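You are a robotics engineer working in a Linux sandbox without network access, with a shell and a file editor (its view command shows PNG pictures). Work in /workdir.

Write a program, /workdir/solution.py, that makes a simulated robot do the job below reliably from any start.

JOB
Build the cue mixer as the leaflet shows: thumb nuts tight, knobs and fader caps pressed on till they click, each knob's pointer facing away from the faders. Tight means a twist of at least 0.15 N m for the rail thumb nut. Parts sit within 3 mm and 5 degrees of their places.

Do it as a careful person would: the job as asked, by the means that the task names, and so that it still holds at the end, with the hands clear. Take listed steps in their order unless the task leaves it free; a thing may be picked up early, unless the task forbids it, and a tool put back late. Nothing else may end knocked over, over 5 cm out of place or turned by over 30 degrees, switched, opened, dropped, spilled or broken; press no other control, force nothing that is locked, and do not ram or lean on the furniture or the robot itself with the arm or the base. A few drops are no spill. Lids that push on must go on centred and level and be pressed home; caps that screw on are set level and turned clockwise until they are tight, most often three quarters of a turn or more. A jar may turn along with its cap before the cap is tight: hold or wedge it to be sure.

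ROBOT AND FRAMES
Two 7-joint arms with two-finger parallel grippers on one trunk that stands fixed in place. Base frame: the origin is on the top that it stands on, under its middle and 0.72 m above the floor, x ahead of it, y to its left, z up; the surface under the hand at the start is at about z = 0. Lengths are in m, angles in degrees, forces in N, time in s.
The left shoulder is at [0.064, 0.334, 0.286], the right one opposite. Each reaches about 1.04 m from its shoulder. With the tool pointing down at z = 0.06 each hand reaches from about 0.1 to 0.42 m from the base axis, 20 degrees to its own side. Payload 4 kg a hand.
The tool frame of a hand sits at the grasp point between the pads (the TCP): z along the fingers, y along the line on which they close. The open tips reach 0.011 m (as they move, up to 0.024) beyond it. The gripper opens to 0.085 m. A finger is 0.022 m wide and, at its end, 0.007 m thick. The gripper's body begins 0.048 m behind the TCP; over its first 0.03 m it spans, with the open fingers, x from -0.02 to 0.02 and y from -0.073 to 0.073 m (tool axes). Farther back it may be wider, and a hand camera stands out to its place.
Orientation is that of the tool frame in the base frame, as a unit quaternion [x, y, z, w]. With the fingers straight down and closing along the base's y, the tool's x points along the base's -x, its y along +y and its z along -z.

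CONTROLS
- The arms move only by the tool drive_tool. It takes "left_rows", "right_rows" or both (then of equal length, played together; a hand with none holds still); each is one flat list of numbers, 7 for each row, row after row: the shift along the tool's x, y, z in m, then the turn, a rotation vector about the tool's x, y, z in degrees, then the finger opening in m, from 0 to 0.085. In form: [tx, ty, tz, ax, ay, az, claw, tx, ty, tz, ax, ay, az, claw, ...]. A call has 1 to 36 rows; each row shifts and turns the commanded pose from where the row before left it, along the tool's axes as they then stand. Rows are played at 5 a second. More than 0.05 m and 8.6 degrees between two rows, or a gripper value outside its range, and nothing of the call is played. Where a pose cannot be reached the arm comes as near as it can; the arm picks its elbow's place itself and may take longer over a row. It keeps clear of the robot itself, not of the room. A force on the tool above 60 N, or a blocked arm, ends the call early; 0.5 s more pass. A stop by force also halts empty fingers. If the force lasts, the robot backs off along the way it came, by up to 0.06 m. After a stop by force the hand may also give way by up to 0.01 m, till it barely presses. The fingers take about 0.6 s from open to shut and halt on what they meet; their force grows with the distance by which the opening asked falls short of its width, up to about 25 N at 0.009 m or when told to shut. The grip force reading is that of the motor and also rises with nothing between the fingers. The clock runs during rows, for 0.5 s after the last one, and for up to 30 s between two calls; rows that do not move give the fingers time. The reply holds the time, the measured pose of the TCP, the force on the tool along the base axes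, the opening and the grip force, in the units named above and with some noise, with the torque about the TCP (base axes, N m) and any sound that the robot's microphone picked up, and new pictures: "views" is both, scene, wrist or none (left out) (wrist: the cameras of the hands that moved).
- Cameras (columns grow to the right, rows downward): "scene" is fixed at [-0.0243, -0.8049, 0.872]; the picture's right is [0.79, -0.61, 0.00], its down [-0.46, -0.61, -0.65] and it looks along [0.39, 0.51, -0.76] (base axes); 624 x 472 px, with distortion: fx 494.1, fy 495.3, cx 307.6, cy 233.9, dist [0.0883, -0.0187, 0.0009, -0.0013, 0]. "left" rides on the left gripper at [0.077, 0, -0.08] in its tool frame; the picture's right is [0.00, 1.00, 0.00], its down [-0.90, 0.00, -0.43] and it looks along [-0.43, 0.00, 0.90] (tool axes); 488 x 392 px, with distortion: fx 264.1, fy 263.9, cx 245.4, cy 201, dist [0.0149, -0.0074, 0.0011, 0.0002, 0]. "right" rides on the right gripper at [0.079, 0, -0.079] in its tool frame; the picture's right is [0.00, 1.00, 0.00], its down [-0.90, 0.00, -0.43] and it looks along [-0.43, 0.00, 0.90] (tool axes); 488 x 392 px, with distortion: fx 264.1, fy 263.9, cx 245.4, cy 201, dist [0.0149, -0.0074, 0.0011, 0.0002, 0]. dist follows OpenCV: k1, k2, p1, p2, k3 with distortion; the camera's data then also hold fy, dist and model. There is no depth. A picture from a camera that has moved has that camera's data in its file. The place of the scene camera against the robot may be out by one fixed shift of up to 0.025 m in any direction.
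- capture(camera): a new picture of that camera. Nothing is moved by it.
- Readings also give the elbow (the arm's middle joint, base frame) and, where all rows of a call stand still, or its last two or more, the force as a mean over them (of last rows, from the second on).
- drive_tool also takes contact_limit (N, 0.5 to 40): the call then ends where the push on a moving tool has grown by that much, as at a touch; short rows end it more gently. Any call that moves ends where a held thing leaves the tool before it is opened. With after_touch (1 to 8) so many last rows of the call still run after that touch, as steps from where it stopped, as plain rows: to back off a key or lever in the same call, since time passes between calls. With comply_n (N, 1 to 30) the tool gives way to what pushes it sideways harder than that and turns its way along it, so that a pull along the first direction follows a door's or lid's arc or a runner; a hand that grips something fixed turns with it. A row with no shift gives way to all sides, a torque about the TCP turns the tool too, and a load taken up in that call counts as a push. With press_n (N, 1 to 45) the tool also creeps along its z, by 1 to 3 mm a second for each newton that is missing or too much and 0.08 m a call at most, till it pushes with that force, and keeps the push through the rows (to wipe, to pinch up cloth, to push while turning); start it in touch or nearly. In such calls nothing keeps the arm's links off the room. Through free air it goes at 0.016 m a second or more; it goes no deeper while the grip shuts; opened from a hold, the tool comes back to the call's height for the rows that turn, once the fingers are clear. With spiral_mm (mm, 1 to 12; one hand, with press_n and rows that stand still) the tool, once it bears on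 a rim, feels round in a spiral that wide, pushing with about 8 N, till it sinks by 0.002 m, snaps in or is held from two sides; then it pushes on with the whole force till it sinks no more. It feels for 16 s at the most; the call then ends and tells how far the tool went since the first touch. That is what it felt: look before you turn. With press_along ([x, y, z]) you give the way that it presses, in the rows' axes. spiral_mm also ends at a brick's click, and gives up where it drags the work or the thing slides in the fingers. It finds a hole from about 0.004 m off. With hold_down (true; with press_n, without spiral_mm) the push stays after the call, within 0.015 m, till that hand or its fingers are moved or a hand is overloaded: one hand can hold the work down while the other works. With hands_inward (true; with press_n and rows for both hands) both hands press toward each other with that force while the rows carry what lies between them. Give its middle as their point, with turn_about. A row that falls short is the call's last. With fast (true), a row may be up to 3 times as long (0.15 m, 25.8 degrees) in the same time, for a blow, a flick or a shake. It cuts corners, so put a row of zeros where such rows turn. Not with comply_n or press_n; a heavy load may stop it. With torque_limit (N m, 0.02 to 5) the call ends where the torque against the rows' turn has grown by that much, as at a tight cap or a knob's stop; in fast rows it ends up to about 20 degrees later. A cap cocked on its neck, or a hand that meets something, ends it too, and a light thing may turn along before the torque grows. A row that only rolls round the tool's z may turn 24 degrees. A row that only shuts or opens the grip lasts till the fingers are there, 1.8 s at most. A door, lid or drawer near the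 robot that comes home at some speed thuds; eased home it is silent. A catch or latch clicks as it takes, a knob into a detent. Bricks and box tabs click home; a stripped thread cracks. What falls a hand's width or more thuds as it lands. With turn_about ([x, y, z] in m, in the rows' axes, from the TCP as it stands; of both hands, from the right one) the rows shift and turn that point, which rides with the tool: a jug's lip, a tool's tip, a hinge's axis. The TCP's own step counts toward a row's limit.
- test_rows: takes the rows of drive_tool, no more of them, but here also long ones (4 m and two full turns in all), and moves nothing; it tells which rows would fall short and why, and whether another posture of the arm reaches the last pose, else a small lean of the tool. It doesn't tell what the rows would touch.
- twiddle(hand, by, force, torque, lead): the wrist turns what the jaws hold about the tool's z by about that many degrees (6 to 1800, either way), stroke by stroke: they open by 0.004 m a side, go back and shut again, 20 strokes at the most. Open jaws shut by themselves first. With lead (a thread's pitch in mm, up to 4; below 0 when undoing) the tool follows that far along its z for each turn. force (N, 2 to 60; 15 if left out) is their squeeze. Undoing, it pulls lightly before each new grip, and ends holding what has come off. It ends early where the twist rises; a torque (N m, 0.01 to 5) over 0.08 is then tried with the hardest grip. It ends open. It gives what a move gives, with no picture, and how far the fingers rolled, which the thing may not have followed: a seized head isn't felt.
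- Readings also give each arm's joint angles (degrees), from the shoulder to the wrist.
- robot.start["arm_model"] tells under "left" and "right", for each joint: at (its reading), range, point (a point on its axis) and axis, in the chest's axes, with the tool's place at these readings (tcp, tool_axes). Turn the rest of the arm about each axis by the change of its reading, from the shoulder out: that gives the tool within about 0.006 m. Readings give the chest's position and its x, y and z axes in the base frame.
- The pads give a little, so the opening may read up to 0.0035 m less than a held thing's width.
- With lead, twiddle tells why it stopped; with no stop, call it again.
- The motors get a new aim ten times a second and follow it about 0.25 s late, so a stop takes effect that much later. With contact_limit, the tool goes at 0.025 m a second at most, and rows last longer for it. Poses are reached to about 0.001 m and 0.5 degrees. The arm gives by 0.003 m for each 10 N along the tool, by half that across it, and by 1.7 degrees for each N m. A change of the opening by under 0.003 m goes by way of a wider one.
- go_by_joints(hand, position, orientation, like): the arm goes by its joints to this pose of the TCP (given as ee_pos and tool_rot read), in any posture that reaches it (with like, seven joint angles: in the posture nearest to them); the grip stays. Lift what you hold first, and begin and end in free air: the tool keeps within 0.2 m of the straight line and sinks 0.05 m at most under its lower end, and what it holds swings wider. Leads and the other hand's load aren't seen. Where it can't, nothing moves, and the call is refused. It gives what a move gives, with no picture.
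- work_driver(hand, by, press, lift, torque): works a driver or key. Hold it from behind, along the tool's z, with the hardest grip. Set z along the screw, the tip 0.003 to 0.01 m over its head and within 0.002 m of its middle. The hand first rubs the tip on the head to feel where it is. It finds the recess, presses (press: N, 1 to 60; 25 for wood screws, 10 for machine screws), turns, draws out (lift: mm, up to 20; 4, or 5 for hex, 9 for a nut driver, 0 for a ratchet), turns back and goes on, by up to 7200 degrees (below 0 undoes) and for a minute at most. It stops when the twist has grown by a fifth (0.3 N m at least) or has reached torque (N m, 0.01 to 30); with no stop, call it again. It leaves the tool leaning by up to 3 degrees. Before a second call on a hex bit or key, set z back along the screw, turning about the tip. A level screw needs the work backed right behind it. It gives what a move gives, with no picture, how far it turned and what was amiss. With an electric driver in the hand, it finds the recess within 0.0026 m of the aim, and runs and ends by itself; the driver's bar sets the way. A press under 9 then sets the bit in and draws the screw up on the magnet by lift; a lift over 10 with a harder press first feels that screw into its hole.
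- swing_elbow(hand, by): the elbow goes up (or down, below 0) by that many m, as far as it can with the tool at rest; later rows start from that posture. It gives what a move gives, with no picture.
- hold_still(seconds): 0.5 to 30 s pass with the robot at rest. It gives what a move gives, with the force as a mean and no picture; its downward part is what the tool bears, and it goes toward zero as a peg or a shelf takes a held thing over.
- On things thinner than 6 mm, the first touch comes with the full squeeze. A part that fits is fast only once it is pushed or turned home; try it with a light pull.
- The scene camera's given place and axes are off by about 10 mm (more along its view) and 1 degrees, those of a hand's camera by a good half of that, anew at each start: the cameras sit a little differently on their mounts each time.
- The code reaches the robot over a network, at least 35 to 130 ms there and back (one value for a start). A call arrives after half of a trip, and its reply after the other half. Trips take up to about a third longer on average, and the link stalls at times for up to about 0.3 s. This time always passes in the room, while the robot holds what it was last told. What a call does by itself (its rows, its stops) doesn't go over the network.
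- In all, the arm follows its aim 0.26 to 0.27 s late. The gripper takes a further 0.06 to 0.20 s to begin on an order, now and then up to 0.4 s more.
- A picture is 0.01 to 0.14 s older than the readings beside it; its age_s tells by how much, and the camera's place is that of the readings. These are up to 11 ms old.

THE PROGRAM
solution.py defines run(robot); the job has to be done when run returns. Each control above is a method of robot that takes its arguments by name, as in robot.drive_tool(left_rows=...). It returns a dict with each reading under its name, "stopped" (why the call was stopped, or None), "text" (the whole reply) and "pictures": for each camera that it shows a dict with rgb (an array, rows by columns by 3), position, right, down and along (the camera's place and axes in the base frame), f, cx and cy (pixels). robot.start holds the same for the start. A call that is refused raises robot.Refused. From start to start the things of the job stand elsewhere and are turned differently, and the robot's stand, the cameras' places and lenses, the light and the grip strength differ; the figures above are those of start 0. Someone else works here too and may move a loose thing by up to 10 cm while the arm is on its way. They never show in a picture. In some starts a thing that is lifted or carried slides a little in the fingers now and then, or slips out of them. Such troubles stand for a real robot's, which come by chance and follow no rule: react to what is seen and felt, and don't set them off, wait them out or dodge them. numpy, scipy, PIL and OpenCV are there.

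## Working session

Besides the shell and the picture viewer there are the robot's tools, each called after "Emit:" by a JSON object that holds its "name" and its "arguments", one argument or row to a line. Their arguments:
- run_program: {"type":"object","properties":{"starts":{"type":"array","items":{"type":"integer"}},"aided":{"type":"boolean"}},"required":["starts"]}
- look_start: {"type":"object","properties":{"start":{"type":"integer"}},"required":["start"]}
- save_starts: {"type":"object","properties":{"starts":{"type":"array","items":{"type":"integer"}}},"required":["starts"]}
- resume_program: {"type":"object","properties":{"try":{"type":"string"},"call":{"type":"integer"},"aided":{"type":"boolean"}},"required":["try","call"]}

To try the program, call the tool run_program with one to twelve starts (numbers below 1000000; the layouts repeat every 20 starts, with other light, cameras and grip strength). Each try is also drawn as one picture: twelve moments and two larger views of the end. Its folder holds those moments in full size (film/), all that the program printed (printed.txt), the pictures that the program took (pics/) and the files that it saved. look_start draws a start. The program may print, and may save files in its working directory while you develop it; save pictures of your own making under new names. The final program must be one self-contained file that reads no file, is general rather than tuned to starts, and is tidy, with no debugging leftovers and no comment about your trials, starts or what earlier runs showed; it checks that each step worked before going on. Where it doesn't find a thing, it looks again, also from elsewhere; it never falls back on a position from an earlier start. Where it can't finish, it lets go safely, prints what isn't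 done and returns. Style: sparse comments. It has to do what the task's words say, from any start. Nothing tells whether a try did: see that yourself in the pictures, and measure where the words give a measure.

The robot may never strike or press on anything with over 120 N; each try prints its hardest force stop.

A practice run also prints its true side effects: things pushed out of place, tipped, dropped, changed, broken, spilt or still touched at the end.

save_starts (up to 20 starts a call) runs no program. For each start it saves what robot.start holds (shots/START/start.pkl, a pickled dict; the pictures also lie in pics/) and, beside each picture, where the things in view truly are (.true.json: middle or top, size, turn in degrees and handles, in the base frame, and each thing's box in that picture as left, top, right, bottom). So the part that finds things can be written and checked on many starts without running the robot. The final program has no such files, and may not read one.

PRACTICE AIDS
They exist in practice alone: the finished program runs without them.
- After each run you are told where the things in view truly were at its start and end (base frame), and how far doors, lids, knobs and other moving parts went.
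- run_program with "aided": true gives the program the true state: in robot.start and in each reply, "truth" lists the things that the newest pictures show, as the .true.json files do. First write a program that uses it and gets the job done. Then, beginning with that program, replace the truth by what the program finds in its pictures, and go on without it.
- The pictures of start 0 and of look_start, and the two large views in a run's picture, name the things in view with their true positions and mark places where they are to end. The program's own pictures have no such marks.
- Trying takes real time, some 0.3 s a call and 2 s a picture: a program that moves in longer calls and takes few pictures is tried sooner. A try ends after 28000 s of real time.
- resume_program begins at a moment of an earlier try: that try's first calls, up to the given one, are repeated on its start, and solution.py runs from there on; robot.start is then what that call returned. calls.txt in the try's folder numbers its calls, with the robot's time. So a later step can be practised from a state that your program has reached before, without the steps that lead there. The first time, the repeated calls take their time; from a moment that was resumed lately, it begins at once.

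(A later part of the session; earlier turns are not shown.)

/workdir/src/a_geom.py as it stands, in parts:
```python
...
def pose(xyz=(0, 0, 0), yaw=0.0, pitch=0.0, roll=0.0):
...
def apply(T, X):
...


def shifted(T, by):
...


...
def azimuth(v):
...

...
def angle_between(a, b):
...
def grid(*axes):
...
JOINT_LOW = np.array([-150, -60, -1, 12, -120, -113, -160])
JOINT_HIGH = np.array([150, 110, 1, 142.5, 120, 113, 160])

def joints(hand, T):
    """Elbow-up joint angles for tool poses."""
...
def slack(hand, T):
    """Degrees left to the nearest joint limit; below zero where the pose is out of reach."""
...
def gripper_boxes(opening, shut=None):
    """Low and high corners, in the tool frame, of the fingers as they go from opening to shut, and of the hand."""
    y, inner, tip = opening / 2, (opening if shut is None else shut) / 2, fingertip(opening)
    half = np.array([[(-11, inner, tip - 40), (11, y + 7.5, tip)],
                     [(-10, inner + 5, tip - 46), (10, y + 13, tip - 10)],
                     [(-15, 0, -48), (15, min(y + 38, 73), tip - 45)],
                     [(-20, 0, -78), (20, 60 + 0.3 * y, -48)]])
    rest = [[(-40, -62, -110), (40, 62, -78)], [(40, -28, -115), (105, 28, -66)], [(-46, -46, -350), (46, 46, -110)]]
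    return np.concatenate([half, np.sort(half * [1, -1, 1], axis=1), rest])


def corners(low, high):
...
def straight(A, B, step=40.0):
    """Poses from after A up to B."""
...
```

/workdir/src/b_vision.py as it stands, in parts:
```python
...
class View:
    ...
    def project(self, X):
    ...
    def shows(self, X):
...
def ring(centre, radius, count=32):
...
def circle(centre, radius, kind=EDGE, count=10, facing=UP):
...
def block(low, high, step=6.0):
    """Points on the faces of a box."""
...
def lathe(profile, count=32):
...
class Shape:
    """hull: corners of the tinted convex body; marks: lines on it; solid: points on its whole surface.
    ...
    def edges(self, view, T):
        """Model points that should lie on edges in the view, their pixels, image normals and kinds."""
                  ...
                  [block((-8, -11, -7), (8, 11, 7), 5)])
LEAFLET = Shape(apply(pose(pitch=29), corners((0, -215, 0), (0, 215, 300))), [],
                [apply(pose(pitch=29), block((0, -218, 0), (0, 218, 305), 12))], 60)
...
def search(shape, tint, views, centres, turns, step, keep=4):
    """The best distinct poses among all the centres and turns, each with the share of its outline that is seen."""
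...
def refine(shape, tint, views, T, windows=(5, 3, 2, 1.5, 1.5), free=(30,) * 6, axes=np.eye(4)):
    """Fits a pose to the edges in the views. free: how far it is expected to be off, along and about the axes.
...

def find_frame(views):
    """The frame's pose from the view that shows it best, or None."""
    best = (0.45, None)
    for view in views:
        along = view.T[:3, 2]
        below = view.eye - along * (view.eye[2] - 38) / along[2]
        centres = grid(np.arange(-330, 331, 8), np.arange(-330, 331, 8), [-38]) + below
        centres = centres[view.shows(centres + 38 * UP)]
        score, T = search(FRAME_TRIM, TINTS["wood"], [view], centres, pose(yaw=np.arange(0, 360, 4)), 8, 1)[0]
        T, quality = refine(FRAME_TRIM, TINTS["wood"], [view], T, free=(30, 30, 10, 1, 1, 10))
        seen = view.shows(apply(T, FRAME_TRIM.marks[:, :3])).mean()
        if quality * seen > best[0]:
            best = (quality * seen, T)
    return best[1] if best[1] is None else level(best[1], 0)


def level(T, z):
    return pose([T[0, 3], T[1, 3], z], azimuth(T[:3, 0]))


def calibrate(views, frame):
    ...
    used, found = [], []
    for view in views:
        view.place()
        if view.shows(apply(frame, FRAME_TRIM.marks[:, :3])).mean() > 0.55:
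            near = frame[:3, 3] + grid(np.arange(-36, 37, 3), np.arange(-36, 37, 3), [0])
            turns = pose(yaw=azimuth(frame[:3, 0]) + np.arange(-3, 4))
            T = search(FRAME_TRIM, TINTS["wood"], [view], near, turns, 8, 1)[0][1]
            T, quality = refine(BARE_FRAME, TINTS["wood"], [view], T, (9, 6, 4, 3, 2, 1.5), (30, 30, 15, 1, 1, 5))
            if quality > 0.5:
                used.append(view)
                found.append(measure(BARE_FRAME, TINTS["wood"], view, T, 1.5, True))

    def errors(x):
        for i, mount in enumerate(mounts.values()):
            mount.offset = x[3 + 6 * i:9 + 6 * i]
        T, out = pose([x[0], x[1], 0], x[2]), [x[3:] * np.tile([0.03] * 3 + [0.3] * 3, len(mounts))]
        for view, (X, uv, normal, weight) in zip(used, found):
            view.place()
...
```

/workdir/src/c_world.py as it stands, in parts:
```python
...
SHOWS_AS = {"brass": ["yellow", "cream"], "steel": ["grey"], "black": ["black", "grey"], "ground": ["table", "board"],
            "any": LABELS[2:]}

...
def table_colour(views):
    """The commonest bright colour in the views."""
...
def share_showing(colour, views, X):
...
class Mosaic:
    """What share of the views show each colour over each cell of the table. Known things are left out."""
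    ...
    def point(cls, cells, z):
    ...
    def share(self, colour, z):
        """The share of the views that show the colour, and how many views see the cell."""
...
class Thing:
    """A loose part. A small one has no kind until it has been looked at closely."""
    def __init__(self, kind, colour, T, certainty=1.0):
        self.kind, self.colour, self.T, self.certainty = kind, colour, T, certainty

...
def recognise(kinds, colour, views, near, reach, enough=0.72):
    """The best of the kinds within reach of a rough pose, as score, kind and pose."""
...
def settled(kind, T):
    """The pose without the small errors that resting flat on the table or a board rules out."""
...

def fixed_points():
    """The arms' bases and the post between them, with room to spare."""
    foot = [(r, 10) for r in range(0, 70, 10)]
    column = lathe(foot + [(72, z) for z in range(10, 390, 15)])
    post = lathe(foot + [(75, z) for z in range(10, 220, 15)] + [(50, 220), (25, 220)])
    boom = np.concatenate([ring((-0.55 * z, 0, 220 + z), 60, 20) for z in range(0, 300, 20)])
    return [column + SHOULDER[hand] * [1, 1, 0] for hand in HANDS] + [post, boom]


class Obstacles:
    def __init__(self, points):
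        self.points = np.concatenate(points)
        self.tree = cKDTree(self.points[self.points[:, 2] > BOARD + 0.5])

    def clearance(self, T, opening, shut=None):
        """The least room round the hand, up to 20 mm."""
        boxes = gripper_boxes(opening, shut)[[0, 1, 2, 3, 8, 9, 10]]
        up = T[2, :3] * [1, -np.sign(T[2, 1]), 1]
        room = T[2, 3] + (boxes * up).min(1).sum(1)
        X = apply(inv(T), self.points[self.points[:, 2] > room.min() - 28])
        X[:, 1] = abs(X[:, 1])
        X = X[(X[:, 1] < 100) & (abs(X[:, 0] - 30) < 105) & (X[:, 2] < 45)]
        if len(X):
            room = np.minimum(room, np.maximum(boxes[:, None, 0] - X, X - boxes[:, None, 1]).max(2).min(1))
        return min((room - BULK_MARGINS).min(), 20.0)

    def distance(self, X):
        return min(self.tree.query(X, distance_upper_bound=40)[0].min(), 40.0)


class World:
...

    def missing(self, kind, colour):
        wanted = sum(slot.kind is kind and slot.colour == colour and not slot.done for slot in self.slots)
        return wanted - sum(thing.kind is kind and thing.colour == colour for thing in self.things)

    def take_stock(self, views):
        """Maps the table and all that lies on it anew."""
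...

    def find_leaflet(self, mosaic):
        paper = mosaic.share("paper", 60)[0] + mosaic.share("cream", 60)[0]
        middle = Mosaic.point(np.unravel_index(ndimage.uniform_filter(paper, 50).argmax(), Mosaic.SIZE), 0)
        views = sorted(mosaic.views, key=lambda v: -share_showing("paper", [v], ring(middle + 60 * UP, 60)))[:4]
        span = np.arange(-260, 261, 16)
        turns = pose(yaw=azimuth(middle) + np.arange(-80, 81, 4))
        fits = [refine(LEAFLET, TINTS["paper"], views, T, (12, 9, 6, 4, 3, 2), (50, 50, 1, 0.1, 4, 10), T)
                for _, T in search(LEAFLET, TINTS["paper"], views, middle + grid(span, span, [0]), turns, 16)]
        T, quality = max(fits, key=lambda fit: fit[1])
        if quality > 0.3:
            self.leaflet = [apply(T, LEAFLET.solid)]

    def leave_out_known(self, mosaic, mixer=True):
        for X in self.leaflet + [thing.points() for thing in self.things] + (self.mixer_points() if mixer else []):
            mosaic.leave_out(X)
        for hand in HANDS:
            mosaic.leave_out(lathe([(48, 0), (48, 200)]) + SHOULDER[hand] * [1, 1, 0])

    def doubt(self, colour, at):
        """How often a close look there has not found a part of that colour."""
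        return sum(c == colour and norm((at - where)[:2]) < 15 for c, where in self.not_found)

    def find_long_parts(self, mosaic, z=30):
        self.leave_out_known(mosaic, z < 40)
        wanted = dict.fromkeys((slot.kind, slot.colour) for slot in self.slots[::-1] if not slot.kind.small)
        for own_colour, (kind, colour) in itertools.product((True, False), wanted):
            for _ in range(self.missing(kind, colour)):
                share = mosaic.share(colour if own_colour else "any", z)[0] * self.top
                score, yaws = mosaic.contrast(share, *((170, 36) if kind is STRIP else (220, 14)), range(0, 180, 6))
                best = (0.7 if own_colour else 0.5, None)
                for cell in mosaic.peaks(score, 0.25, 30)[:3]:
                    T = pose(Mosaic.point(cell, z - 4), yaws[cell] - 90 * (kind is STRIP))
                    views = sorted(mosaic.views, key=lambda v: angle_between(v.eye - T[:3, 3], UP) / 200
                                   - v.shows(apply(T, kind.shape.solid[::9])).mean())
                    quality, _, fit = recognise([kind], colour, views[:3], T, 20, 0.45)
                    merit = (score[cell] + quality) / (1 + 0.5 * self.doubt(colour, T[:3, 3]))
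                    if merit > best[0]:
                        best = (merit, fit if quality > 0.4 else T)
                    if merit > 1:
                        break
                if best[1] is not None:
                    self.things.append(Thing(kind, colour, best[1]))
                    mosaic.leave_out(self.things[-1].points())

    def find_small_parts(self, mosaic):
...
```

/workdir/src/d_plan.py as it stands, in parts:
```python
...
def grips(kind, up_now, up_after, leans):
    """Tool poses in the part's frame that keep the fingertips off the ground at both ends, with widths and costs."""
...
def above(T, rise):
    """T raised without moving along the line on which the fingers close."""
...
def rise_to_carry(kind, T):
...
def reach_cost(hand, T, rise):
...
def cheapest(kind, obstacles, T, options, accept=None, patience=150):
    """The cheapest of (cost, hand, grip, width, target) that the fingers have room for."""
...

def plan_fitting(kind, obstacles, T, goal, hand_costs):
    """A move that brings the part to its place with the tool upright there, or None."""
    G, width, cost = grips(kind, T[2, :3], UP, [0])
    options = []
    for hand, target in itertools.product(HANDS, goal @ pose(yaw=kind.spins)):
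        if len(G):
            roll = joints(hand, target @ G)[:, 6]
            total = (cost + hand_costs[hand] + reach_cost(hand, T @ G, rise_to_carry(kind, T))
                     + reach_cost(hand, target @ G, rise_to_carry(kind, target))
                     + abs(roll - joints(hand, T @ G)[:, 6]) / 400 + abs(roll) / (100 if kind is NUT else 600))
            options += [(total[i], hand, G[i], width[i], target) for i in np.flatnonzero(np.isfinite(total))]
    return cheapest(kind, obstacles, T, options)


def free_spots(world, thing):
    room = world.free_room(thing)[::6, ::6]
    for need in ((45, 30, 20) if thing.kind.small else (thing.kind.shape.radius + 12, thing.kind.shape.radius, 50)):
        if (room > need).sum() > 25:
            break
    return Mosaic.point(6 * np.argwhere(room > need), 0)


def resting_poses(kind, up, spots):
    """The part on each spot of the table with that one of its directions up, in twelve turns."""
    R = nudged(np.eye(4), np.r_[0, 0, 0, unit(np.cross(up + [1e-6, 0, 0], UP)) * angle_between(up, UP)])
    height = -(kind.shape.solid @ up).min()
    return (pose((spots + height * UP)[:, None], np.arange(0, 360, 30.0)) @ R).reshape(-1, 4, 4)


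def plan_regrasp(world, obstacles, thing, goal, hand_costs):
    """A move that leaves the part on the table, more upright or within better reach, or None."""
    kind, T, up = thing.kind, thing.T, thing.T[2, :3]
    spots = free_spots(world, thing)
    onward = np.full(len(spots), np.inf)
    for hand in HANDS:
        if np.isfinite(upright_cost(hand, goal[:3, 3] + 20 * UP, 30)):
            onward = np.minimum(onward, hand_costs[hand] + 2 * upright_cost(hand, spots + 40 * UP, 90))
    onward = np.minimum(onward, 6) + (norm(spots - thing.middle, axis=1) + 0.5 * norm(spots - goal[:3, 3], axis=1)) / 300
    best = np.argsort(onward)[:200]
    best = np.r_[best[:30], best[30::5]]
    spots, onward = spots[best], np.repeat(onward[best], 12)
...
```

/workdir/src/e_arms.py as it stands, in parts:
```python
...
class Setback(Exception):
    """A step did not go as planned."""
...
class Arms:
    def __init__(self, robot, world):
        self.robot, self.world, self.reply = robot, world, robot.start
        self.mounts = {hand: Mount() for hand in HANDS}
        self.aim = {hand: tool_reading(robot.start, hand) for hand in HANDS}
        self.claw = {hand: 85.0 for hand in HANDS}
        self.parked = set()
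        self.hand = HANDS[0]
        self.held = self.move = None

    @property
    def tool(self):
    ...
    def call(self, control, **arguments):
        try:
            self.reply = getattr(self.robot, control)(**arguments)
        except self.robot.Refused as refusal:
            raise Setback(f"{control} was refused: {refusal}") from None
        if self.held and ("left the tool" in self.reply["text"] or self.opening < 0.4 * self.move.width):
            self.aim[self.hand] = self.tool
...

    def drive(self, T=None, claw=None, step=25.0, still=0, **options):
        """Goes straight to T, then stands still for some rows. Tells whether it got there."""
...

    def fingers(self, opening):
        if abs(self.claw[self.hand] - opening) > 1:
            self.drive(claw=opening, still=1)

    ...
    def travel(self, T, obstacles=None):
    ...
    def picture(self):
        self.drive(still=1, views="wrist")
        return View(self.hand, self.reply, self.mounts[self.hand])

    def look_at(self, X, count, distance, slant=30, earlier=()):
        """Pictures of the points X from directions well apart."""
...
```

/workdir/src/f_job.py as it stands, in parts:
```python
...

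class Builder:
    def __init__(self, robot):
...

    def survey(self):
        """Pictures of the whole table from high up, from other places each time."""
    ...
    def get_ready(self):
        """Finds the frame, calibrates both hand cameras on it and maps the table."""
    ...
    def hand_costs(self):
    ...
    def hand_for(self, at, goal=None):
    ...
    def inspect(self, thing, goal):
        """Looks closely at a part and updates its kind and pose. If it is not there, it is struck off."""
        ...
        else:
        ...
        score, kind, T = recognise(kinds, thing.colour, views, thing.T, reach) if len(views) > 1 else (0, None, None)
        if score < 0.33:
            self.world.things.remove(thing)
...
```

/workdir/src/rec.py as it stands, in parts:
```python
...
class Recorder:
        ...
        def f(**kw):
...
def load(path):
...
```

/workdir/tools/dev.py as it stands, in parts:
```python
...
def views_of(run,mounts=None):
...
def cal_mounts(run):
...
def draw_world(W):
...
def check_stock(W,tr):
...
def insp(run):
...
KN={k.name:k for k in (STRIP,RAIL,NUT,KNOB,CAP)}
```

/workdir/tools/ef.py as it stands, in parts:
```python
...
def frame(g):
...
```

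```bash
cd /workdir; python3 - <<'E'
def sub(f,a,b):
    s=open(f).read(); assert a in s,(f,a); open(f,'w').write(s.replace(a,b))
def between(f,a,b,new):
    s=open(f).read(); i=s.index(a); j=s.index(b,i) if b else len(s); open(f,'w').write(s[:i]+new+s[j:])
open('tools/ed.py','w').write('''A,B,C,D,E,F=['/workdir/src/'+n+'.py' for n in 'a_geom b_vision c_world d_plan e_arms f_job'.split()]
def sub(f,a,b):
    s=open(f).read(); assert a in s,(f,a); open(f,'w').write(s.replace(a,b))
def between(f,a,b,new):
    s=open(f).read(); i=s.index(a); j=s.index(b,i) if b else len(s); open(f,'w').write(s[:i]+new+s[j:])
''')
exec(open('tools/ed.py').read())
sub(A,"JOINT_HIGH = np.array([150,","JOINT_HIGH = np.array([95,")
sub(A,"[(-46, -46, -350), (46, 46, -110)]","[(-46, -46, -350), (76, 46, -110)]")
between(C,'def fixed_points','class Obstacles','''def fixed_points():
    """The arms' bases and the mast between them."""
    foot = [(r, 10) for r in range(0, 50, 10)]
    column = lathe(foot + [(52 if z < 190 else 72, z) for z in range(10, 390, 15)])
    mast = lathe(foot + [(52 if z < 95 else 30, z) for z in range(10, 760, 14)], 24)
    return [column + SHOULDER[hand] * [1, 1, 0] for hand in HANDS] + [mast, block((-130, -25, 95), (73, 25, 116), 10)]


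''')
between(B,'def find_frame','def level','''def find_frame(views):
    """The frame's pose from the view that shows it best, or None."""
    best = (0.5, None)
    for view in views:
        along = view.T[:3, 2]
        below = view.eye - along * (view.eye[2] - 38) / along[2]
        centres = grid(np.arange(-330, 331, 8), np.arange(-330, 331, 8), [-38]) + below
        centres = centres[view.shows(centres + 38 * UP)]
        found = search(FRAME_TRIM, TINTS["wood"], [view], centres, pose(yaw=np.arange(0, 360, 4)), 8, 1)
        best = max([best] + found, key=lambda fit: fit[0])
    return best[1]


''')
sub(B,"if quality > 0.5:\n                used","if quality > 0.36:\n                used")
between(D,'def plan_fitting','def free_spots','''def plan_fitting(kind, obstacles, T, goal, hand_costs):
    """A move that brings the part to its place, with the tool as upright as it can be, or None."""
    for leans in ([0], [-8, 8], [-15, 15], [-22, 22]):
        G, width, cost = grips(kind, T[2, :3], UP, leans)
        if kind is KNOB:
            cost = cost + 0.6 * abs(G[:, 1, 1])
        options = []
        for hand, target in itertools.product(HANDS, goal @ pose(yaw=kind.spins)) if len(G) else ():
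            roll = joints(hand, target @ G)[:, 6]
            total = (cost + hand_costs[hand] + reach_cost(hand, T @ G, rise_to_carry(kind, T))
                     + reach_cost(hand, target @ G, rise_to_carry(kind, target))
                     + abs(roll - joints(hand, T @ G)[:, 6]) / 400 + abs(roll) / 600)
            if kind is NUT:
                total += sum(reach_cost(hand, target @ pose(yaw=yaw) @ G, 10) for yaw in (-35, 35))
            options += [(total[i], hand, G[i], width[i], target) for i in np.flatnonzero(np.isfinite(total))]
        move = cheapest(kind, obstacles, T, options)
        if move:
            return move
    return None


def turned(T, axis, angle):
    """T turned clockwise about an upright axis."""
    return pose(axis, -np.asarray(angle, float)) @ shifted(T, -axis)


def stroke_range(hand, T, axis, obstacles, opening):
    """How far the tool can turn back and on about an upright axis."""
    ends = []
    for way in (-6, 6):
        angle = 0
        while abs(angle) < 300:
            now, then = turned(T, axis, [angle, angle + way])
            if (min(slack(hand, then), slack(hand, shifted(then, -7 * UP))) < 0.5 or obstacles.clearance(then, opening) < 1
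                    or abs(joints(hand, then) - joints(hand, now)).max() > 20):
                break
            angle += way
        ends.append(angle)
    return ends


''')
between(E,'    def drive(','    def fingers','''    def play(self, path, claw=None, **options):
        """Plays one row for each pose. Tells whether the tool got to the last one."""
        hand, start = self.hand, self.aim[self.hand]
        if claw is not None:
            self.claw[hand] = claw
        if len(path) > 36:
            return self.play(path[:36], **options) and self.play(path[36:], **options)
        rows = [np.r_[D[:3, 3] / 1000, Rotation.from_matrix(D[:3, :3]).as_rotvec(degrees=True), self.claw[hand] / 1000]
                for D in inv(np.array([start, *path[:-1]])) @ np.array(path)]
        reply = self.call("drive_tool", **{hand + "_rows": np.concatenate(rows).round(7).tolist()}, **options)
        self.aim[hand] = path[-1]
        if "press_n" in options or reply["stopped"] or "is now the measured" in reply["text"]:
            self.aim[hand] = self.tool
        return not reply["stopped"] and norm(self.tool[:3, 3] - path[-1][:3, 3]) < 4

    def drive(self, T, step=25.0, still=0, **options):
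        return self.play(straight(self.aim[self.hand], T, step) + [T] * still, **options)

    def stay(self, rows=1, **options):
        return self.play([self.aim[self.hand]] * rows, **options)

''')
sub(E,"self.drive(claw=opening, still=1)","self.stay(claw=opening)")
sub(E,'self.drive(still=1, views="wrist")','self.stay(views="wrist")')
sub(E,'''        if self.held and ("left''','''        self.clicked |= "snap" in self.reply["text"] or "click" in self.reply["text"]
        if self.held and ("left''')
sub(E,"        self.held = self.move = None\n","        self.held = self.move = None\n        self.clicked = False\n")
sub(F,'''        if score < 0.33:''','''        if score < (0.5 if thing.colour == "black" else 0.33):''')
s=open(F).read()
s+='''
    def search_near(self, at):
        """Looks for missing parts round the spot where one was last known to be."""
        self.arms.use(self.hand_for(at * [1, 1, 0]))
        views = self.arms.look_at(ring(at * [1, 1, 0], 150, 10), 4, 340, 24)
        if views:
            mosaic = Mosaic(views)
            self.world.find_long_parts(mosaic)
            self.world.find_small_parts(mosaic)

    def next_part(self, slot):
        """A part for the slot, just looked at."""
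        world, goal = self.world, apply(self.world.frame, slot.T[:3, 3])
        for surveyed in range(3):
            if surveyed:
                world.take_stock(self.survey())
            for _ in range(12):
                things = [thing for thing in world.things if thing.colour == slot.colour and thing.kind in (slot.kind, None)]
                if not things:
                    break
                thing = min(things, key=lambda t: t.trouble - t.certainty - t.T[2, 2] / 2 + norm(t.middle - goal) / 2000)
                if self.inspect(thing, goal):
                    if thing.kind is slot.kind:
                        return thing
                elif world.short_of(slot.colour) and thing.certainty > 0.5:
                    self.search_near(thing.middle)
        raise NotFound(f"no {slot.colour} {slot.kind.name} was found")

    def pick(self, thing, move):
        arms, T = self.arms, thing.T @ move.grip
        top = above(T, rise_to_carry(thing.kind, thing.T))
        arms.use(move.hand)
        arms.travel(top)
        if not arms.drive(T, 5, claw=move.opening, contact_limit=5):
            raise Setback("the fingers did not get down to the part")
        arms.fingers(0)
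        if not -4.5 < arms.opening - move.width < 2:
            raise Setback("the grip missed the part")
        arms.held, arms.move = thing, move
        arms.picture()
        arms.drive(top, 12)

    def let_go(self):
        arms, move, kind = self.arms, self.arms.move, self.arms.held.kind
        arms.held = None
        arms.fingers(move.release)
        arms.drive(above(arms.aim[arms.hand], rise_to_carry(kind, move.target)), 12)

    def set_down(self):
        arms, thing, move = self.arms, self.arms.held, self.arms.move
        T = move.target @ move.grip
        arms.travel(above(T, rise_to_carry(thing.kind, move.target)))
        if arms.drive(above(T, 6), 5, contact_limit=4):
            arms.drive(above(T, -0.5), 1.5, contact_limit=3)
        thing.T = arms.tool @ inv(move.grip)
        self.let_go()

    def take_part(self, slot):
        """Picks up a part for the slot, first standing it up or bringing it within reach if need be."""
        world, goal = self.world, self.world.frame @ slot.T
        for _ in range(8):
            thing = self.next_part(slot)
            obstacles, upright = world.obstacles(thing), angle_between(thing.T[:3, 2], UP) < 12
            move = upright and plan_fitting(thing.kind, obstacles, thing.T, goal, self.hand_costs())
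            if move:
                return self.pick(thing, move)
            move = plan_regrasp(world, obstacles, thing, goal, self.hand_costs())
            if move:
                self.pick(thing, move)
                self.set_down()
            else:
                thing.trouble += 1
        raise Setback(f"no {slot.kind.name} could be gripped")

    def insert(self, slot):
        arms, move, kind = self.arms, self.arms.move, slot.kind
        arms.travel(above(move.target @ move.grip, rise_to_carry(kind, move.target)))
        arms.picture()
        seat = move.target @ move.grip

        def height():
            return arms.tool[2, 3] - seat[2, 3]

        def entered():
            return arms.clicked if kind in (KNOB, CAP) else height() < (kind.entry - 2 if kind is NUT else 2)

        if not arms.drive(above(seat, kind.entry + 4), 5, contact_limit=4):
            raise Setback("something is in the way")
        arms.clicked = False
        arms.drive(above(seat, -1), 1.2 if kind.small else 2, contact_limit=3.5)
        down = (-seat[2, :3]).tolist()
        if not entered():
            arms.stay(4, press_n=14 if kind in (KNOB, CAP) else 8, spiral_mm=4, press_along=down)
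        if not entered():
            raise Setback(f"the {kind.name} did not go on")
        thing = arms.held
        if kind is NUT:
            arms.held = None
            self.screw_down(move.target[:3, 3], seat[2, 3])
            arms.held = thing
        self.let_go()
        self.world.things.remove(thing)

    def screw_down(self, axis, lowest):
        """Runs the held nut down with a light grip, stroke by stroke, and tightens it with a firm one."""
        arms, move = self.arms, self.arms.move
        start = arms.aim[arms.hand]
        axis = apply(start @ inv(move.grip), 0 * UP)
        back, on = stroke_range(arms.hand, start, axis, self.world.obstacles(), move.release)
        step = 20 if angle_between(start[:3, 2], -UP) < 3 else 8
        angle = total = 0.0

        def stroke(to, step, feed):
            angles = np.linspace(angle, to, int(abs(to - angle) // step) + 2)[1:]
            sunk = np.minimum((total + feed * (angles - angle)) / 360 * THREAD_PITCH, start[2, 3] - lowest)
            return shifted(turned(start, axis, angles), -sunk[:, None] * UP)

        while total < 12 * 360:
            if on - angle < 30:
                arms.fingers(move.release)
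                arms.play(stroke(back, step, 0), fast=step > 8)
                angle = back
            arms.fingers(move.width - 5)
            free = arms.play(stroke(on, step, 1), torque_limit=0.08, fast=step > 8)
            reached = on if free else angle + (azimuth(turned(start, axis, angle)[:3, 1]) - azimuth(arms.tool[:3, 1]) + 20) % 360 - 20
            angle, total = reached, total + reached - angle
            if not free:
                arms.stay(2)
                arms.fingers(0)
                if on - angle < 30:
                    continue
                free = arms.play(stroke(min(on, angle + 60), 2, 1), torque_limit=0.2)
                arms.stay(2)
                if not free:
                    return
                angle, total = min(on, angle + 60), total + min(on - angle, 60)
        raise Setback("the thumb nut did not get tight")

    def look_at_mixer(self):
        arms, world = self.arms, self.world
        arms.use(self.hand_for(world.frame[:3, 3] + 60 * UP))
        views = arms.look_at(apply(world.frame, grid([-125, 0, 125], [-98, 0, 98], [39])), 3, 265, 22)
        T, quality = refine(FRAME_TRIM, TINTS["wood"], views, world.frame, (9, 5, 3, 2, 1.5, 1.5), (30, 30, 0.01, 0.01, 0.01, 10))
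        world.frame = level(T, 0)
        return views

    def recover(self, setback):
        """Frees the hand after a setback."""
        arms, world, thing = self.arms, self.world, self.arms.held
        arms.held = None
        if thing and not isinstance(setback, Slipped):
            arms.held, move = thing, arms.move
            arms.drive(shifted(arms.aim[arms.hand], rise_to_carry(thing.kind, arms.tool @ inv(move.grip)) * UP), 4, contact_limit=8)
            move.target = thing.T
            return self.set_down()
        arms.fingers(max(arms.claw[arms.hand], arms.opening + 6))
        arms.drive(shifted(arms.aim[arms.hand], max(1.0, 115 - arms.tool[2, 3]) * UP), 12)
        if thing:
            world.things.remove(thing)
            self.search_near(arms.tool[:3, 3])

    def fit(self, slot):
        setback = None
        for _ in range(6):
            try:
                if setback:
                    self.recover(setback)
                self.take_part(slot)
                self.insert(slot)
                slot.done = True
                return
            except NotFound:
                raise
            except Setback as error:
                setback = error
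                print(f"{slot}: {setback}")
        self.recover(setback)

    def build(self):
        self.get_ready()
        for _, slots in itertools.groupby(self.world.slots, lambda slot: slot.kind):
            for slot in slots:
                self.fit(slot)
            self.look_at_mixer()
'''
open(F,'w').write(s)
sub(F,"class Builder:","THREAD_PITCH = 1.0\n\n\nclass NotFound(Setback):\n    \"\"\"A part is nowhere to be seen.\"\"\"\n\n\nclass Builder:")
sub(C,"self.kind, self.colour, self.T, self.certainty = kind, colour, T, certainty","self.kind, self.colour, self.T, self.certainty, self.trouble = kind, colour, T, certainty, 0")
sub(C,'''    def missing(self, kind, colour):
        wanted = sum(slot.kind is kind and slot.colour == colour and not slot.done for slot in self.slots)
        return wanted - sum(thing.kind is kind and thing.colour == colour for thing in self.things)
''','''    def short_of(self, colour):
        wanted = sum(slot.colour == colour and not slot.done for slot in self.slots)
        return max(0, wanted - sum(thing.colour == colour and thing.certainty > 0.5 for thing in self.things))
''')
sub(C,"self.missing(kind, colour)","self.short_of(colour)")
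E
python3 - <<'E'
import sys,pickle,numpy as np
for s in (41,42,43,44): print([(c[:3],round(float(x),2)) for k,c,T,a,b,x in pickle.load(open(f'/workdir/runs/017_start{s}/insp.pkl','rb')) if x<1])
E
cat > /tmp/t6.py <<'E'
import sys; sys.path.insert(0,'/workdir/tools')
from dev import *
ims=[]
for run in sys.argv[1:]:
    m,F=cal_mounts(run); vs,m,tr=views_of(run,m); vs=vs[:16]
    tr=list({(x['name'],tuple(x['centre'])):x for v in vs for x in v.truth}.values())
    for h in HANDS: m[h].table_colour=table_colour([v for v in vs if v.hand==h])
    W=World(); W.frame=F; t=time.time(); W.take_stock(vs); print(run,round(time.time()-t),check_stock(W,tr),len(W.leaflet),[(t.colour[:3],round(float(t.certainty),2)) for t in W.things if not t.kind][-7:]); ims.append(draw_world(W))
mont(ims,2,'/workdir/my/z.png')
E
python3 /tmp/t6.py 017_start4{1,2,3,4}; grep -h -o "stopped.*" runs/01[0-4]_start15/printed.txt | cut -c1-110 | sed 's/[0-9.]\+/N/g' | sort | uniq -c | sort -rn | head -20
```

```text
[('bla', 0.49)]
[('bra', 0.38), ('bla', 0.47)]
[]
[('bla', 0.47)]
017_start41 4 ['black:4/3', 'rail thumb nut off [-1. -1. 10.] dyaw 0 tilt 0/0'] 1 [('bla', 0.66), ('blu', 0.64), ('bra', 0.62), ('ora', 0.61), ('bra', 0.6), ('blu', 0.53), ('bla', 0.51)]
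017_start42 4 ['black:5/3', 'brass:5/4', 'rail thumb nut off [-3.  2. 10.] dyaw 0 tilt 0/0', 'rail thumb nut off [ 3. -3. 10.] dyaw 0 tilt 0/0'] 1 [('blu', 0.58), ('red', 0.53), ('red', 0.52), ('bra', 0.47), ('bla', 0.39), ('bra', 0.36), ('bla', 0.34)]
017_start43 4 [] 0 [('bra', 0.76), ('bra', 0.75), ('bla', 0.73), ('bla', 0.71), ('red', 0.68), ('bra', 0.64), ('blu', 0.59)]
017_start44 4 ['black:6/3'] 1 [('blu', 0.66), ('bla', 0.53), ('bla', 0.53), ('bla', 0.49), ('blu', 0.45), ('bla', 0.34), ('bra', 0.34)]
      7 stopped: the jaws are shut, and hold nothing
      7 stopped': 'the jaws are shut, and hold nothing', 'time_s': N, 'fingers rolled': N, 'strokes': N, 'pictur
      7 stopped in row N (right hand): the torque grew by the amount asked; the commanded pose is now the measured one
      3 stopped in row N (left hand): it sank and bears again, or is held from two sides; the commanded pose is now t
      2 stopped': None, 'time_s': N, 'pictures': {}}
      1 stopped in row N (left hand): the torque grew by the amount asked; the commanded pose is now the measured one
      1 stopped in row N (left hand): the held thing left the tool; the commanded pose is now the measured one
```

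```bash
cd /workdir; python3 - <<'E'
exec(open('tools/ed.py').read())
sub(C," and thing.certainty > 0.5 for thing"," for thing")
sub(F,"elif world.short_of(slot.colour) and thing.certainty > 0.5:","elif thing.certainty > 0.55:")
E
cat > /tmp/a5.py <<'E'
import sys; sys.path.insert(0,'/workdir/tools')
from dev import *
for run in sys.argv[1:]:
    I,vs,F,tr=insp(run); W=World(); W.frame=F; W.take_stock(vs[:16]); W.things=[]
    for d in I:
        if len(d['views'])<2: continue
        sc,k,T=recognise([KN[d['kind']]] if d['kind'] else SMALL_KINDS[d['colour']],d['colour'],d['views'],d['T'],20 if d['kind'] else 12)
        if sc>.45: W.things.append(Thing(k,d['colour'],settled(k,T)))
    hc=dict(left=0,right=0)
    for slot in W.slots:
        t=[t for t in W.things if t.colour==slot.colour and t.kind is slot.kind][0]; goal=F@slot.T; t0=time.time(); log=[]
        for _ in range(4):
            ob=W.obstacles(t); m=angle_between(t.T[:3,2],UP)<12 and plan_fitting(t.kind,ob,t.T,goal,hc)
            if m: 
                log.append(('fit',m.hand,int(angle_between(m.grip[:3,2],-UP)),float(round(m.opening-m.width)),float(round(m.cost,1))))
                if t.kind is NUT: log.append(stroke_range(m.hand,shifted(m.target@m.grip,6*UP),goal[:3,3],W.obstacles(t),m.release))
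                break
            m=plan_regrasp(W,ob,t,goal,hc)
            if not m: log.append('STUCK'); break
            log.append(('regrasp',m.hand,int(angle_between((t.T@m.grip)[:3,2],-UP)),int(angle_between((m.target@m.grip)[:3,2],-UP)),int(norm(m.target[:3,3]-t.middle)))); t.T=m.target
        W.things.remove(t); slot.done=True
        if len(log)>1 or log[0][2]!=0 or log[0][3]<12: print(run[-2:],slot,log,round(time.time()-t0,1))
E
python3 /tmp/a5.py 017_start4{1,2,3,4}
```

```text
Traceback (most recent call last):
  File "/tmp/a5.py", line 18, in <module>
    m=plan_regrasp(W,ob,t,goal,hc)
  File "/workdir/src/d_plan.py", line 150, in plan_regrasp
    rests = [UP] + sorted(sides, key=lambda side: -side @ up) * (up[2] < 0.7) + [-UP] * (up[2] < -0.7)
                   ~~~~~~~~~~~~~~~~~~~~~~~~~~~~~~~~~~~~~~~~~~~^~~~~~~~~~~~~~~
TypeError: can't multiply sequence by non-int of type 'numpy.bool'
```

```bash
cd /workdir; sed -i 's/\* (up\[2\] < 0.7) + \[-UP\] \* (up\[2\] < -0.7)/* int(up[2] < 0.7) + [-UP] * int(up[2] < -0.7)/' src/d_plan.py; python3 /tmp/a5.py 017_start4{1,2,3,4}
```

```text
41 steel rail at (0, 82) ['STUCK'] 0.3
41 brass thumb nut at (-104, 82) [('fit', 'right', 0, 12.0, 0.0), [-150, 162]] 0.1
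41 brass thumb nut at (-104, -82) [('fit', 'right', 7, 12.0, 2.6), [-54, 42]] 0.2
41 brass thumb nut at (104, 82) [('regrasp', 'right', 40, 23, 39), ('fit', 'right', 0, 12.0, 0.0), [-156, 162]] 0.3
41 brass thumb nut at (104, -82) [('fit', 'right', 0, 12.0, 0.3), [-156, 156]] 0.1
41 blue fader cap at (-22, -47) [('regrasp', 'right', 12, 23, 50), ('fit', 'right', 0, 12.0, 1.0)] 0.1
41 orange fader cap at (66, -47) [('fit', 'right', 7, 12.0, 1.4)] 0.1
42 brass thumb nut at (-104, 82) [('fit', 'right', 14, 12.0, 4.3), [-30, 36]] 0.3
42 brass thumb nut at (-104, -82) [('fit', 'right', 14, 12.0, 2.7), [-36, 30]] 0.3
42 brass thumb nut at (104, 82) [('fit', 'right', 0, 12.0, 1.5), [-162, 150]] 0.3
42 brass thumb nut at (104, -82) [('fit', 'right', 7, 12.0, 1.0), [-186, 144]] 0.3
42 red knob at (-66, 57) [('fit', 'right', 14, 12.0, 2.3)] 0.1
42 blue knob at (-22, 57) [('fit', 'right', 8, 12.0, 1.9)] 0.1
42 red knob at (-66, 22) [('fit', 'right', 14, 12.0, 2.5)] 0.1
42 blue knob at (-22, 22) [('fit', 'right', 7, 12.0, 1.2)] 0.0
42 black knob at (22, 22) [('regrasp', 'right', 24, 24, 178), ('regrasp', 'right', 24, 66, 67), ('fit', 'right', 0, 12.0, 1.0)] 2.4
42 red fader cap at (-66, -47) [('fit', 'right', 21, 12.0, 2.7)] 0.1
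42 blue fader cap at (-22, -47) [('fit', 'right', 7, 12.0, 1.0)] 0.0
43 steel rail at (0, -82) [('regrasp', 'right', 41, 42, 259), ('fit', 'right', 0, 12.0, 0.9)] 0.4
43 brass thumb nut at (-104, 82) [('fit', 'right', 0, 12.0, 1.2), [-102, 156]] 0.1
43 brass thumb nut at (-104, -82) [('regrasp', 'right', 31, 17, 215), ('fit', 'right', 0, 12.0, 2.8), [-24, 162]] 0.4
43 brass thumb nut at (104, 82) [('fit', 'left', 0, 12.0, 0.0), [-150, 162]] 0.1
43 brass thumb nut at (104, -82) [('fit', 'right', 0, 12.0, 0.0), [-162, 156]] 0.1
43 blue knob at (-22, 57) [('fit', 'right', 7, 12.0, 1.8)] 0.1
43 black fader cap at (22, -47) [('regrasp', 'left', 0, 0, 35), ('regrasp', 'left', 17, 72, 250), ('fit', 'left', 0, 12.0, 0.2)] 0.9
44 brass thumb nut at (-104, 82) [('fit', 'left', 0, 12.0, 0.0), [-162, 156]] 0.1
44 brass thumb nut at (-104, -82) [('fit', 'right', 14, 12.0, 0.4), [-54, 12]] 0.3
44 brass thumb nut at (104, 82) [('fit', 'right', 0, 12.0, 0.1), [-132, 180]] 0.2
44 brass thumb nut at (104, -82) [('regrasp', 'right', 18, 72, 163), ('fit', 'right', 0, 12.0, 0.5), [-180, 132]] 0.7
44 red fader cap at (-66, -47) [('regrasp', 'right', 22, 17, 59), ('fit', 'right', 7, 12.0, 0.4)] 0.2
44 blue fader cap at (-22, -47) [('fit', 'right', 7, 12.0, 2.5)] 0.2
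44 orange fader cap at (66, -47) [('fit', 'right', 7, 12.0, 0.5)] 0.0
```

```bash
cd /workdir; cat > /tmp/a6.py <<'E'
import sys; sys.path.insert(0,'/workdir/tools')
from dev import *
ims=[]
for run in sys.argv[1:]:
    m,F=cal_mounts(run); vs,m,tr=views_of(run,m); vs=vs[:16]
    for h in HANDS: m[h].table_colour=table_colour([v for v in vs if v.hand==h])
    mosaic=Mosaic(vs)
    paper = mosaic.share("paper", 60)[0] + mosaic.share("cream", 60)[0]
    middle = Mosaic.point(np.unravel_index(ndimage.uniform_filter(paper, 50).argmax(), Mosaic.SIZE), 0)
    views = sorted(mosaic.views, key=lambda v: -share_showing("paper", [v], ring(middle + 60 * UP, 60)))[:4]
    span = np.arange(-260, 261, 16)
    turns = pose(yaw=azimuth(middle) + np.arange(-80, 81, 4))
    S=search(LEAFLET, TINTS["paper"], views, middle + grid(span, span, [0]), turns, 16)
    fits = [refine(LEAFLET, TINTS["paper"], views, T, (12, 9, 6, 4, 3, 2), (50, 50, 1, 0.1, 4, 10), T) for _, T in S]
    T,q=max(fits,key=lambda f:f[1])
    print(run,middle,[(round(float(s[0]),2),round(f[1],2)) for s,f in zip(S,fits)],T[:3,3],Rotation.from_matrix(T[:3,:3]).as_euler('ZYX',degrees=True),[apply(inv(T),1000*np.array(x['centre'])).round() for x in tr if 'clamp' in x['name']])
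    for v in views:
        im=v.rgb.copy()
        for u in LEAFLET.edges(v,T)[1]: cv2.circle(im,tuple(np.clip(u,-99,999).round().astype(int).tolist()),2,(0,255,255),-1)
        ims.append(cv2.resize(im,None,fx=.75,fy=.75))
mont(ims[:16],4,'/workdir/my/z.png')
E
python3 /tmp/a6.py 017_start4{1,2,3,4} 015_start{21,22,25,36}
```

```text
017_start41 [ 916. -236.    0.] [(0.28, 0.49), (0.27, 0.16), (0.26, 0.0), (0.26, 0.0)] [830.52 -52.46   0.03] [-45.14  -1.63   0.13] [array([  82., -316.,   19.]), array([  82., -276.,   19.])]
017_start42 [ 628. -648.    0.] [(0.29, 0.65), (0.28, 0.11), (0.27, 0.15), (0.27, 0.16)] [ 544.21 -764.77   -0.42] [0.53 1.04 0.1 ] [array([-109.,  161.,   19.]), array([-69., 160.,  20.])]
017_start43 [ 640. -340.    0.] [(0.29, 0.21), (0.29, 0.23), (0.29, 0.24), (0.28, 0.29)] [ 746.36 -341.51    0.06] [-104.84   -0.76    0.02] [array([  45., -311.,   20.]), array([  35., -273.,   21.])]
017_start44 [ 672. -144.    0.] [(0.3, 0.76), (0.28, 0.67), (0.28, 0.3), (0.28, 0.24)] [536.2  -97.67   3.81] [-1.78  1.72 -0.06] [array([-105.,   89.,   14.]), array([-66.,  91.,  15.])]
015_start21 [ 916. -224.    0.] [(0.28, 0.52), (0.27, 0.18), (0.27, 0.21), (0.26, 0.0)] [841.26 -61.77   0.22] [-48.87  -6.03   0.57] [array([  89., -312.,   15.]), array([  87., -272.,   14.])]
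015_start22 [ 628. -652.    0.] [(0.28, 0.77), (0.27, 0.13), (0.27, 0.08), (0.27, 0.11)] [ 543.43 -765.08    0.5 ] [ 0.29 -1.59  0.02] [array([-108.,  161.,   23.]), array([-68., 160.,  22.])]
015_start25 [ 668. -244.    0.] [(0.31, 0.6), (0.29, 0.21), (0.29, 0.41), (0.29, 0.19)] [ 529.04 -149.99    3.22] [-3.33  1.51 -0.13] [array([-104.,  139.,   15.]), array([-64., 142.,  16.])]
015_start36 [ 620. -812.    0.] [(0.3, 0.56), (0.28, 0.27), (0.28, 0.33), (0.28, 0.31)] [ 476.14 -706.98    1.83] [3.28 2.67 0.01] [array([-84., 157.,  15.]), array([-44., 155.,  17.])]
```

View /workdir/my/z.png

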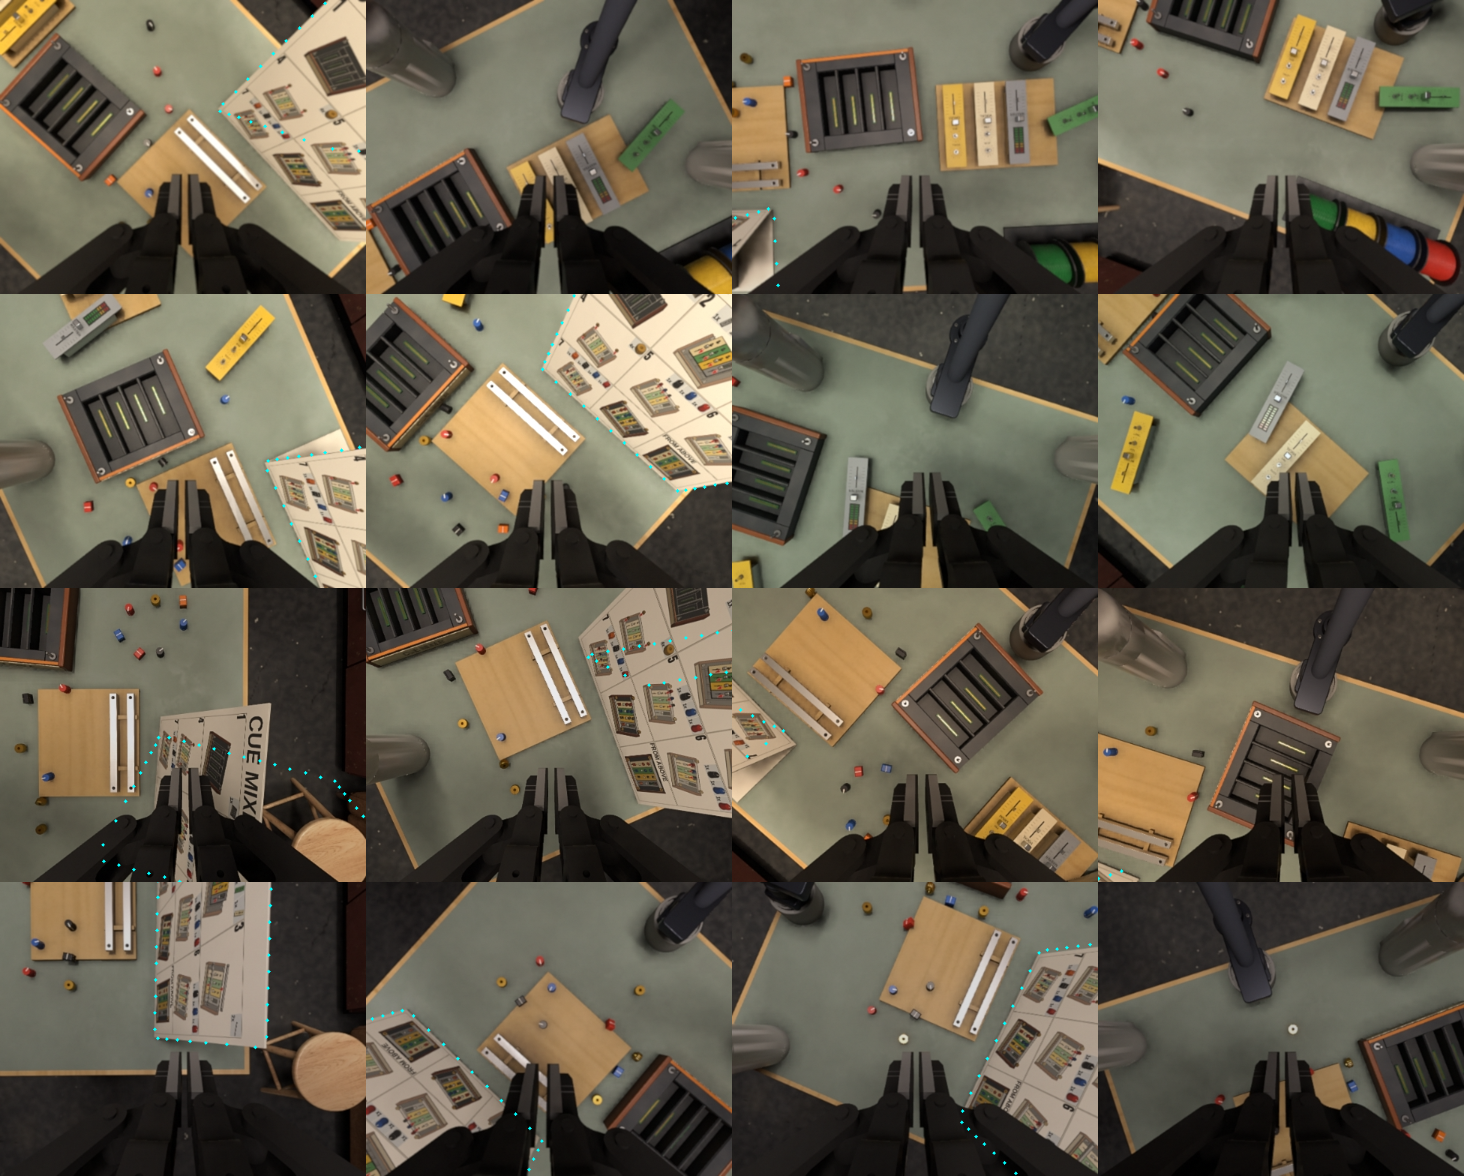

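```bash
cd /workdir; python3 - <<'E'
exec(open('tools/ed.py').read())
between(C,'    def find_leaflet','    def leave_out_known','''    def find_leaflet(self, mosaic):
        """Takes the place and turn with the most paper on the leaflet's face and the least round it."""
        heights = np.array([4, 50, 110, 180])
        evidence = []
        for z in heights:
            paper, seen = mosaic.share("print", z)
            evidence.append(np.sqrt(seen) * (1.3 * paper - 0.3 - mosaic.share("table", z)[0]))
        inside, around = grid([0], np.arange(-200, 201, 20), heights), grid([0], [-255, -235, 235, 255], heights)
        X = np.concatenate([inside, around, grid([-20], np.arange(-200, 201, 20), heights[:1])])
        X[:, 0] += 5 + X[:, 2] * np.tan(np.radians(LEAFLET_LEAN))
        weights = np.where(np.arange(len(X)) < len(inside), 1.0, -1.0)
        best = (0.0, None)
        for yaw in range(-100, 101, 4):
            moves = (apply(pose(yaw=yaw), X)[:, :2] / -Mosaic.CELL).round().astype(int)
            score = sum(w * np.roll(evidence[i], by, (0, 1)) for w, i, by in zip(weights, heights.searchsorted(X[:, 2]), moves))
            if score.max() > best[0]:
                best = (score.max(), pose(Mosaic.point(np.unravel_index(score.argmax(), Mosaic.SIZE), 0), yaw))
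        if best[1] is not None:
            T = refine(LEAFLET, TINTS["paper"], mosaic.views, best[1], (9, 6, 4, 3, 2), (20, 20, 0.01, 0.01, 0.01, 5))[0]
            self.leaflet = [apply(T, LEAFLET.solid)]

''')
sub(C,'''"any": LABELS[2:]}''','''"print": ["paper", "cream"], "any": LABELS[2:]}''')
between(B,'LEAFLET = ','\n\n# ---','''LEAFLET_LEAN = 29.5
LEAFLET = Shape(apply(pose(pitch=LEAFLET_LEAN), corners((0, -215, 0), (0, 215, 300))), [],
                [apply(pose(pitch=LEAFLET_LEAN), block((0, -218, 0), (0, 218, 305), 12))], 60)
''')
E
cat > /tmp/a6.py <<'E'
import sys; sys.path.insert(0,'/workdir/tools')
from dev import *
ims=[]
for run in sys.argv[1:]:
    m,F=cal_mounts(run); vs,m,tr=views_of(run,m); vs=vs[:16]
    for h in HANDS: m[h].table_colour=table_colour([v for v in vs if v.hand==h])
    mosaic=Mosaic(vs); W=World(); t=time.time(); W.find_leaflet(mosaic); P=W.leaflet[0]; print(time.time()-t,P[0],P[-1])
    views=sorted(vs,key=lambda v:-v.shows(P).mean())[:2]
    for v in views:
        im=v.rgb.copy()
        for u in v.project(P): cv2.circle(im,tuple(np.clip(u,-99,999).round().astype(int).tolist()),1,(0,255,255),-1)
        ims.append(cv2.resize(im,None,fx=.7,fy=.7))
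mont(ims[:16],4,'/workdir/my/z.png')
E
python3 /tmp/a6.py 017_start4{1,2,3,4} 015_start{21,22,25,36}; python3 /tmp/a5.py 017_start4{1,3} | grep rail
```

```text
1.4939980506896973 [ 937.49 -478.12    0.  ] [752.82 -55.57 265.46]
1.2828993797302246 [ 548.53 -983.52   -0.  ] [ 691.94 -545.25  265.46]
1.350109577178955 [ 509.63 -673.61   -0.  ] [ 691.54 -249.87  265.46]
1.3666555881500244 [ 535.92 -326.15   -0.01] [690.33 108.37 265.46]
1.2819485664367676 [ 978.17 -517.79   -0.  ] [788.56 -97.43 265.46]
1.3379368782043457 [ 546.99 -982.09   -0.  ] [ 692.02 -544.35  265.46]
1.2946574687957764 [ 517.44 -367.22   -0.  ] [692.62  59.35 265.46]
1.2684099674224854 [ 489.86 -926.33   -0.  ] [ 613.7  -482.13  265.46]
41 steel rail at (0, 82) ['STUCK'] 0.3
```

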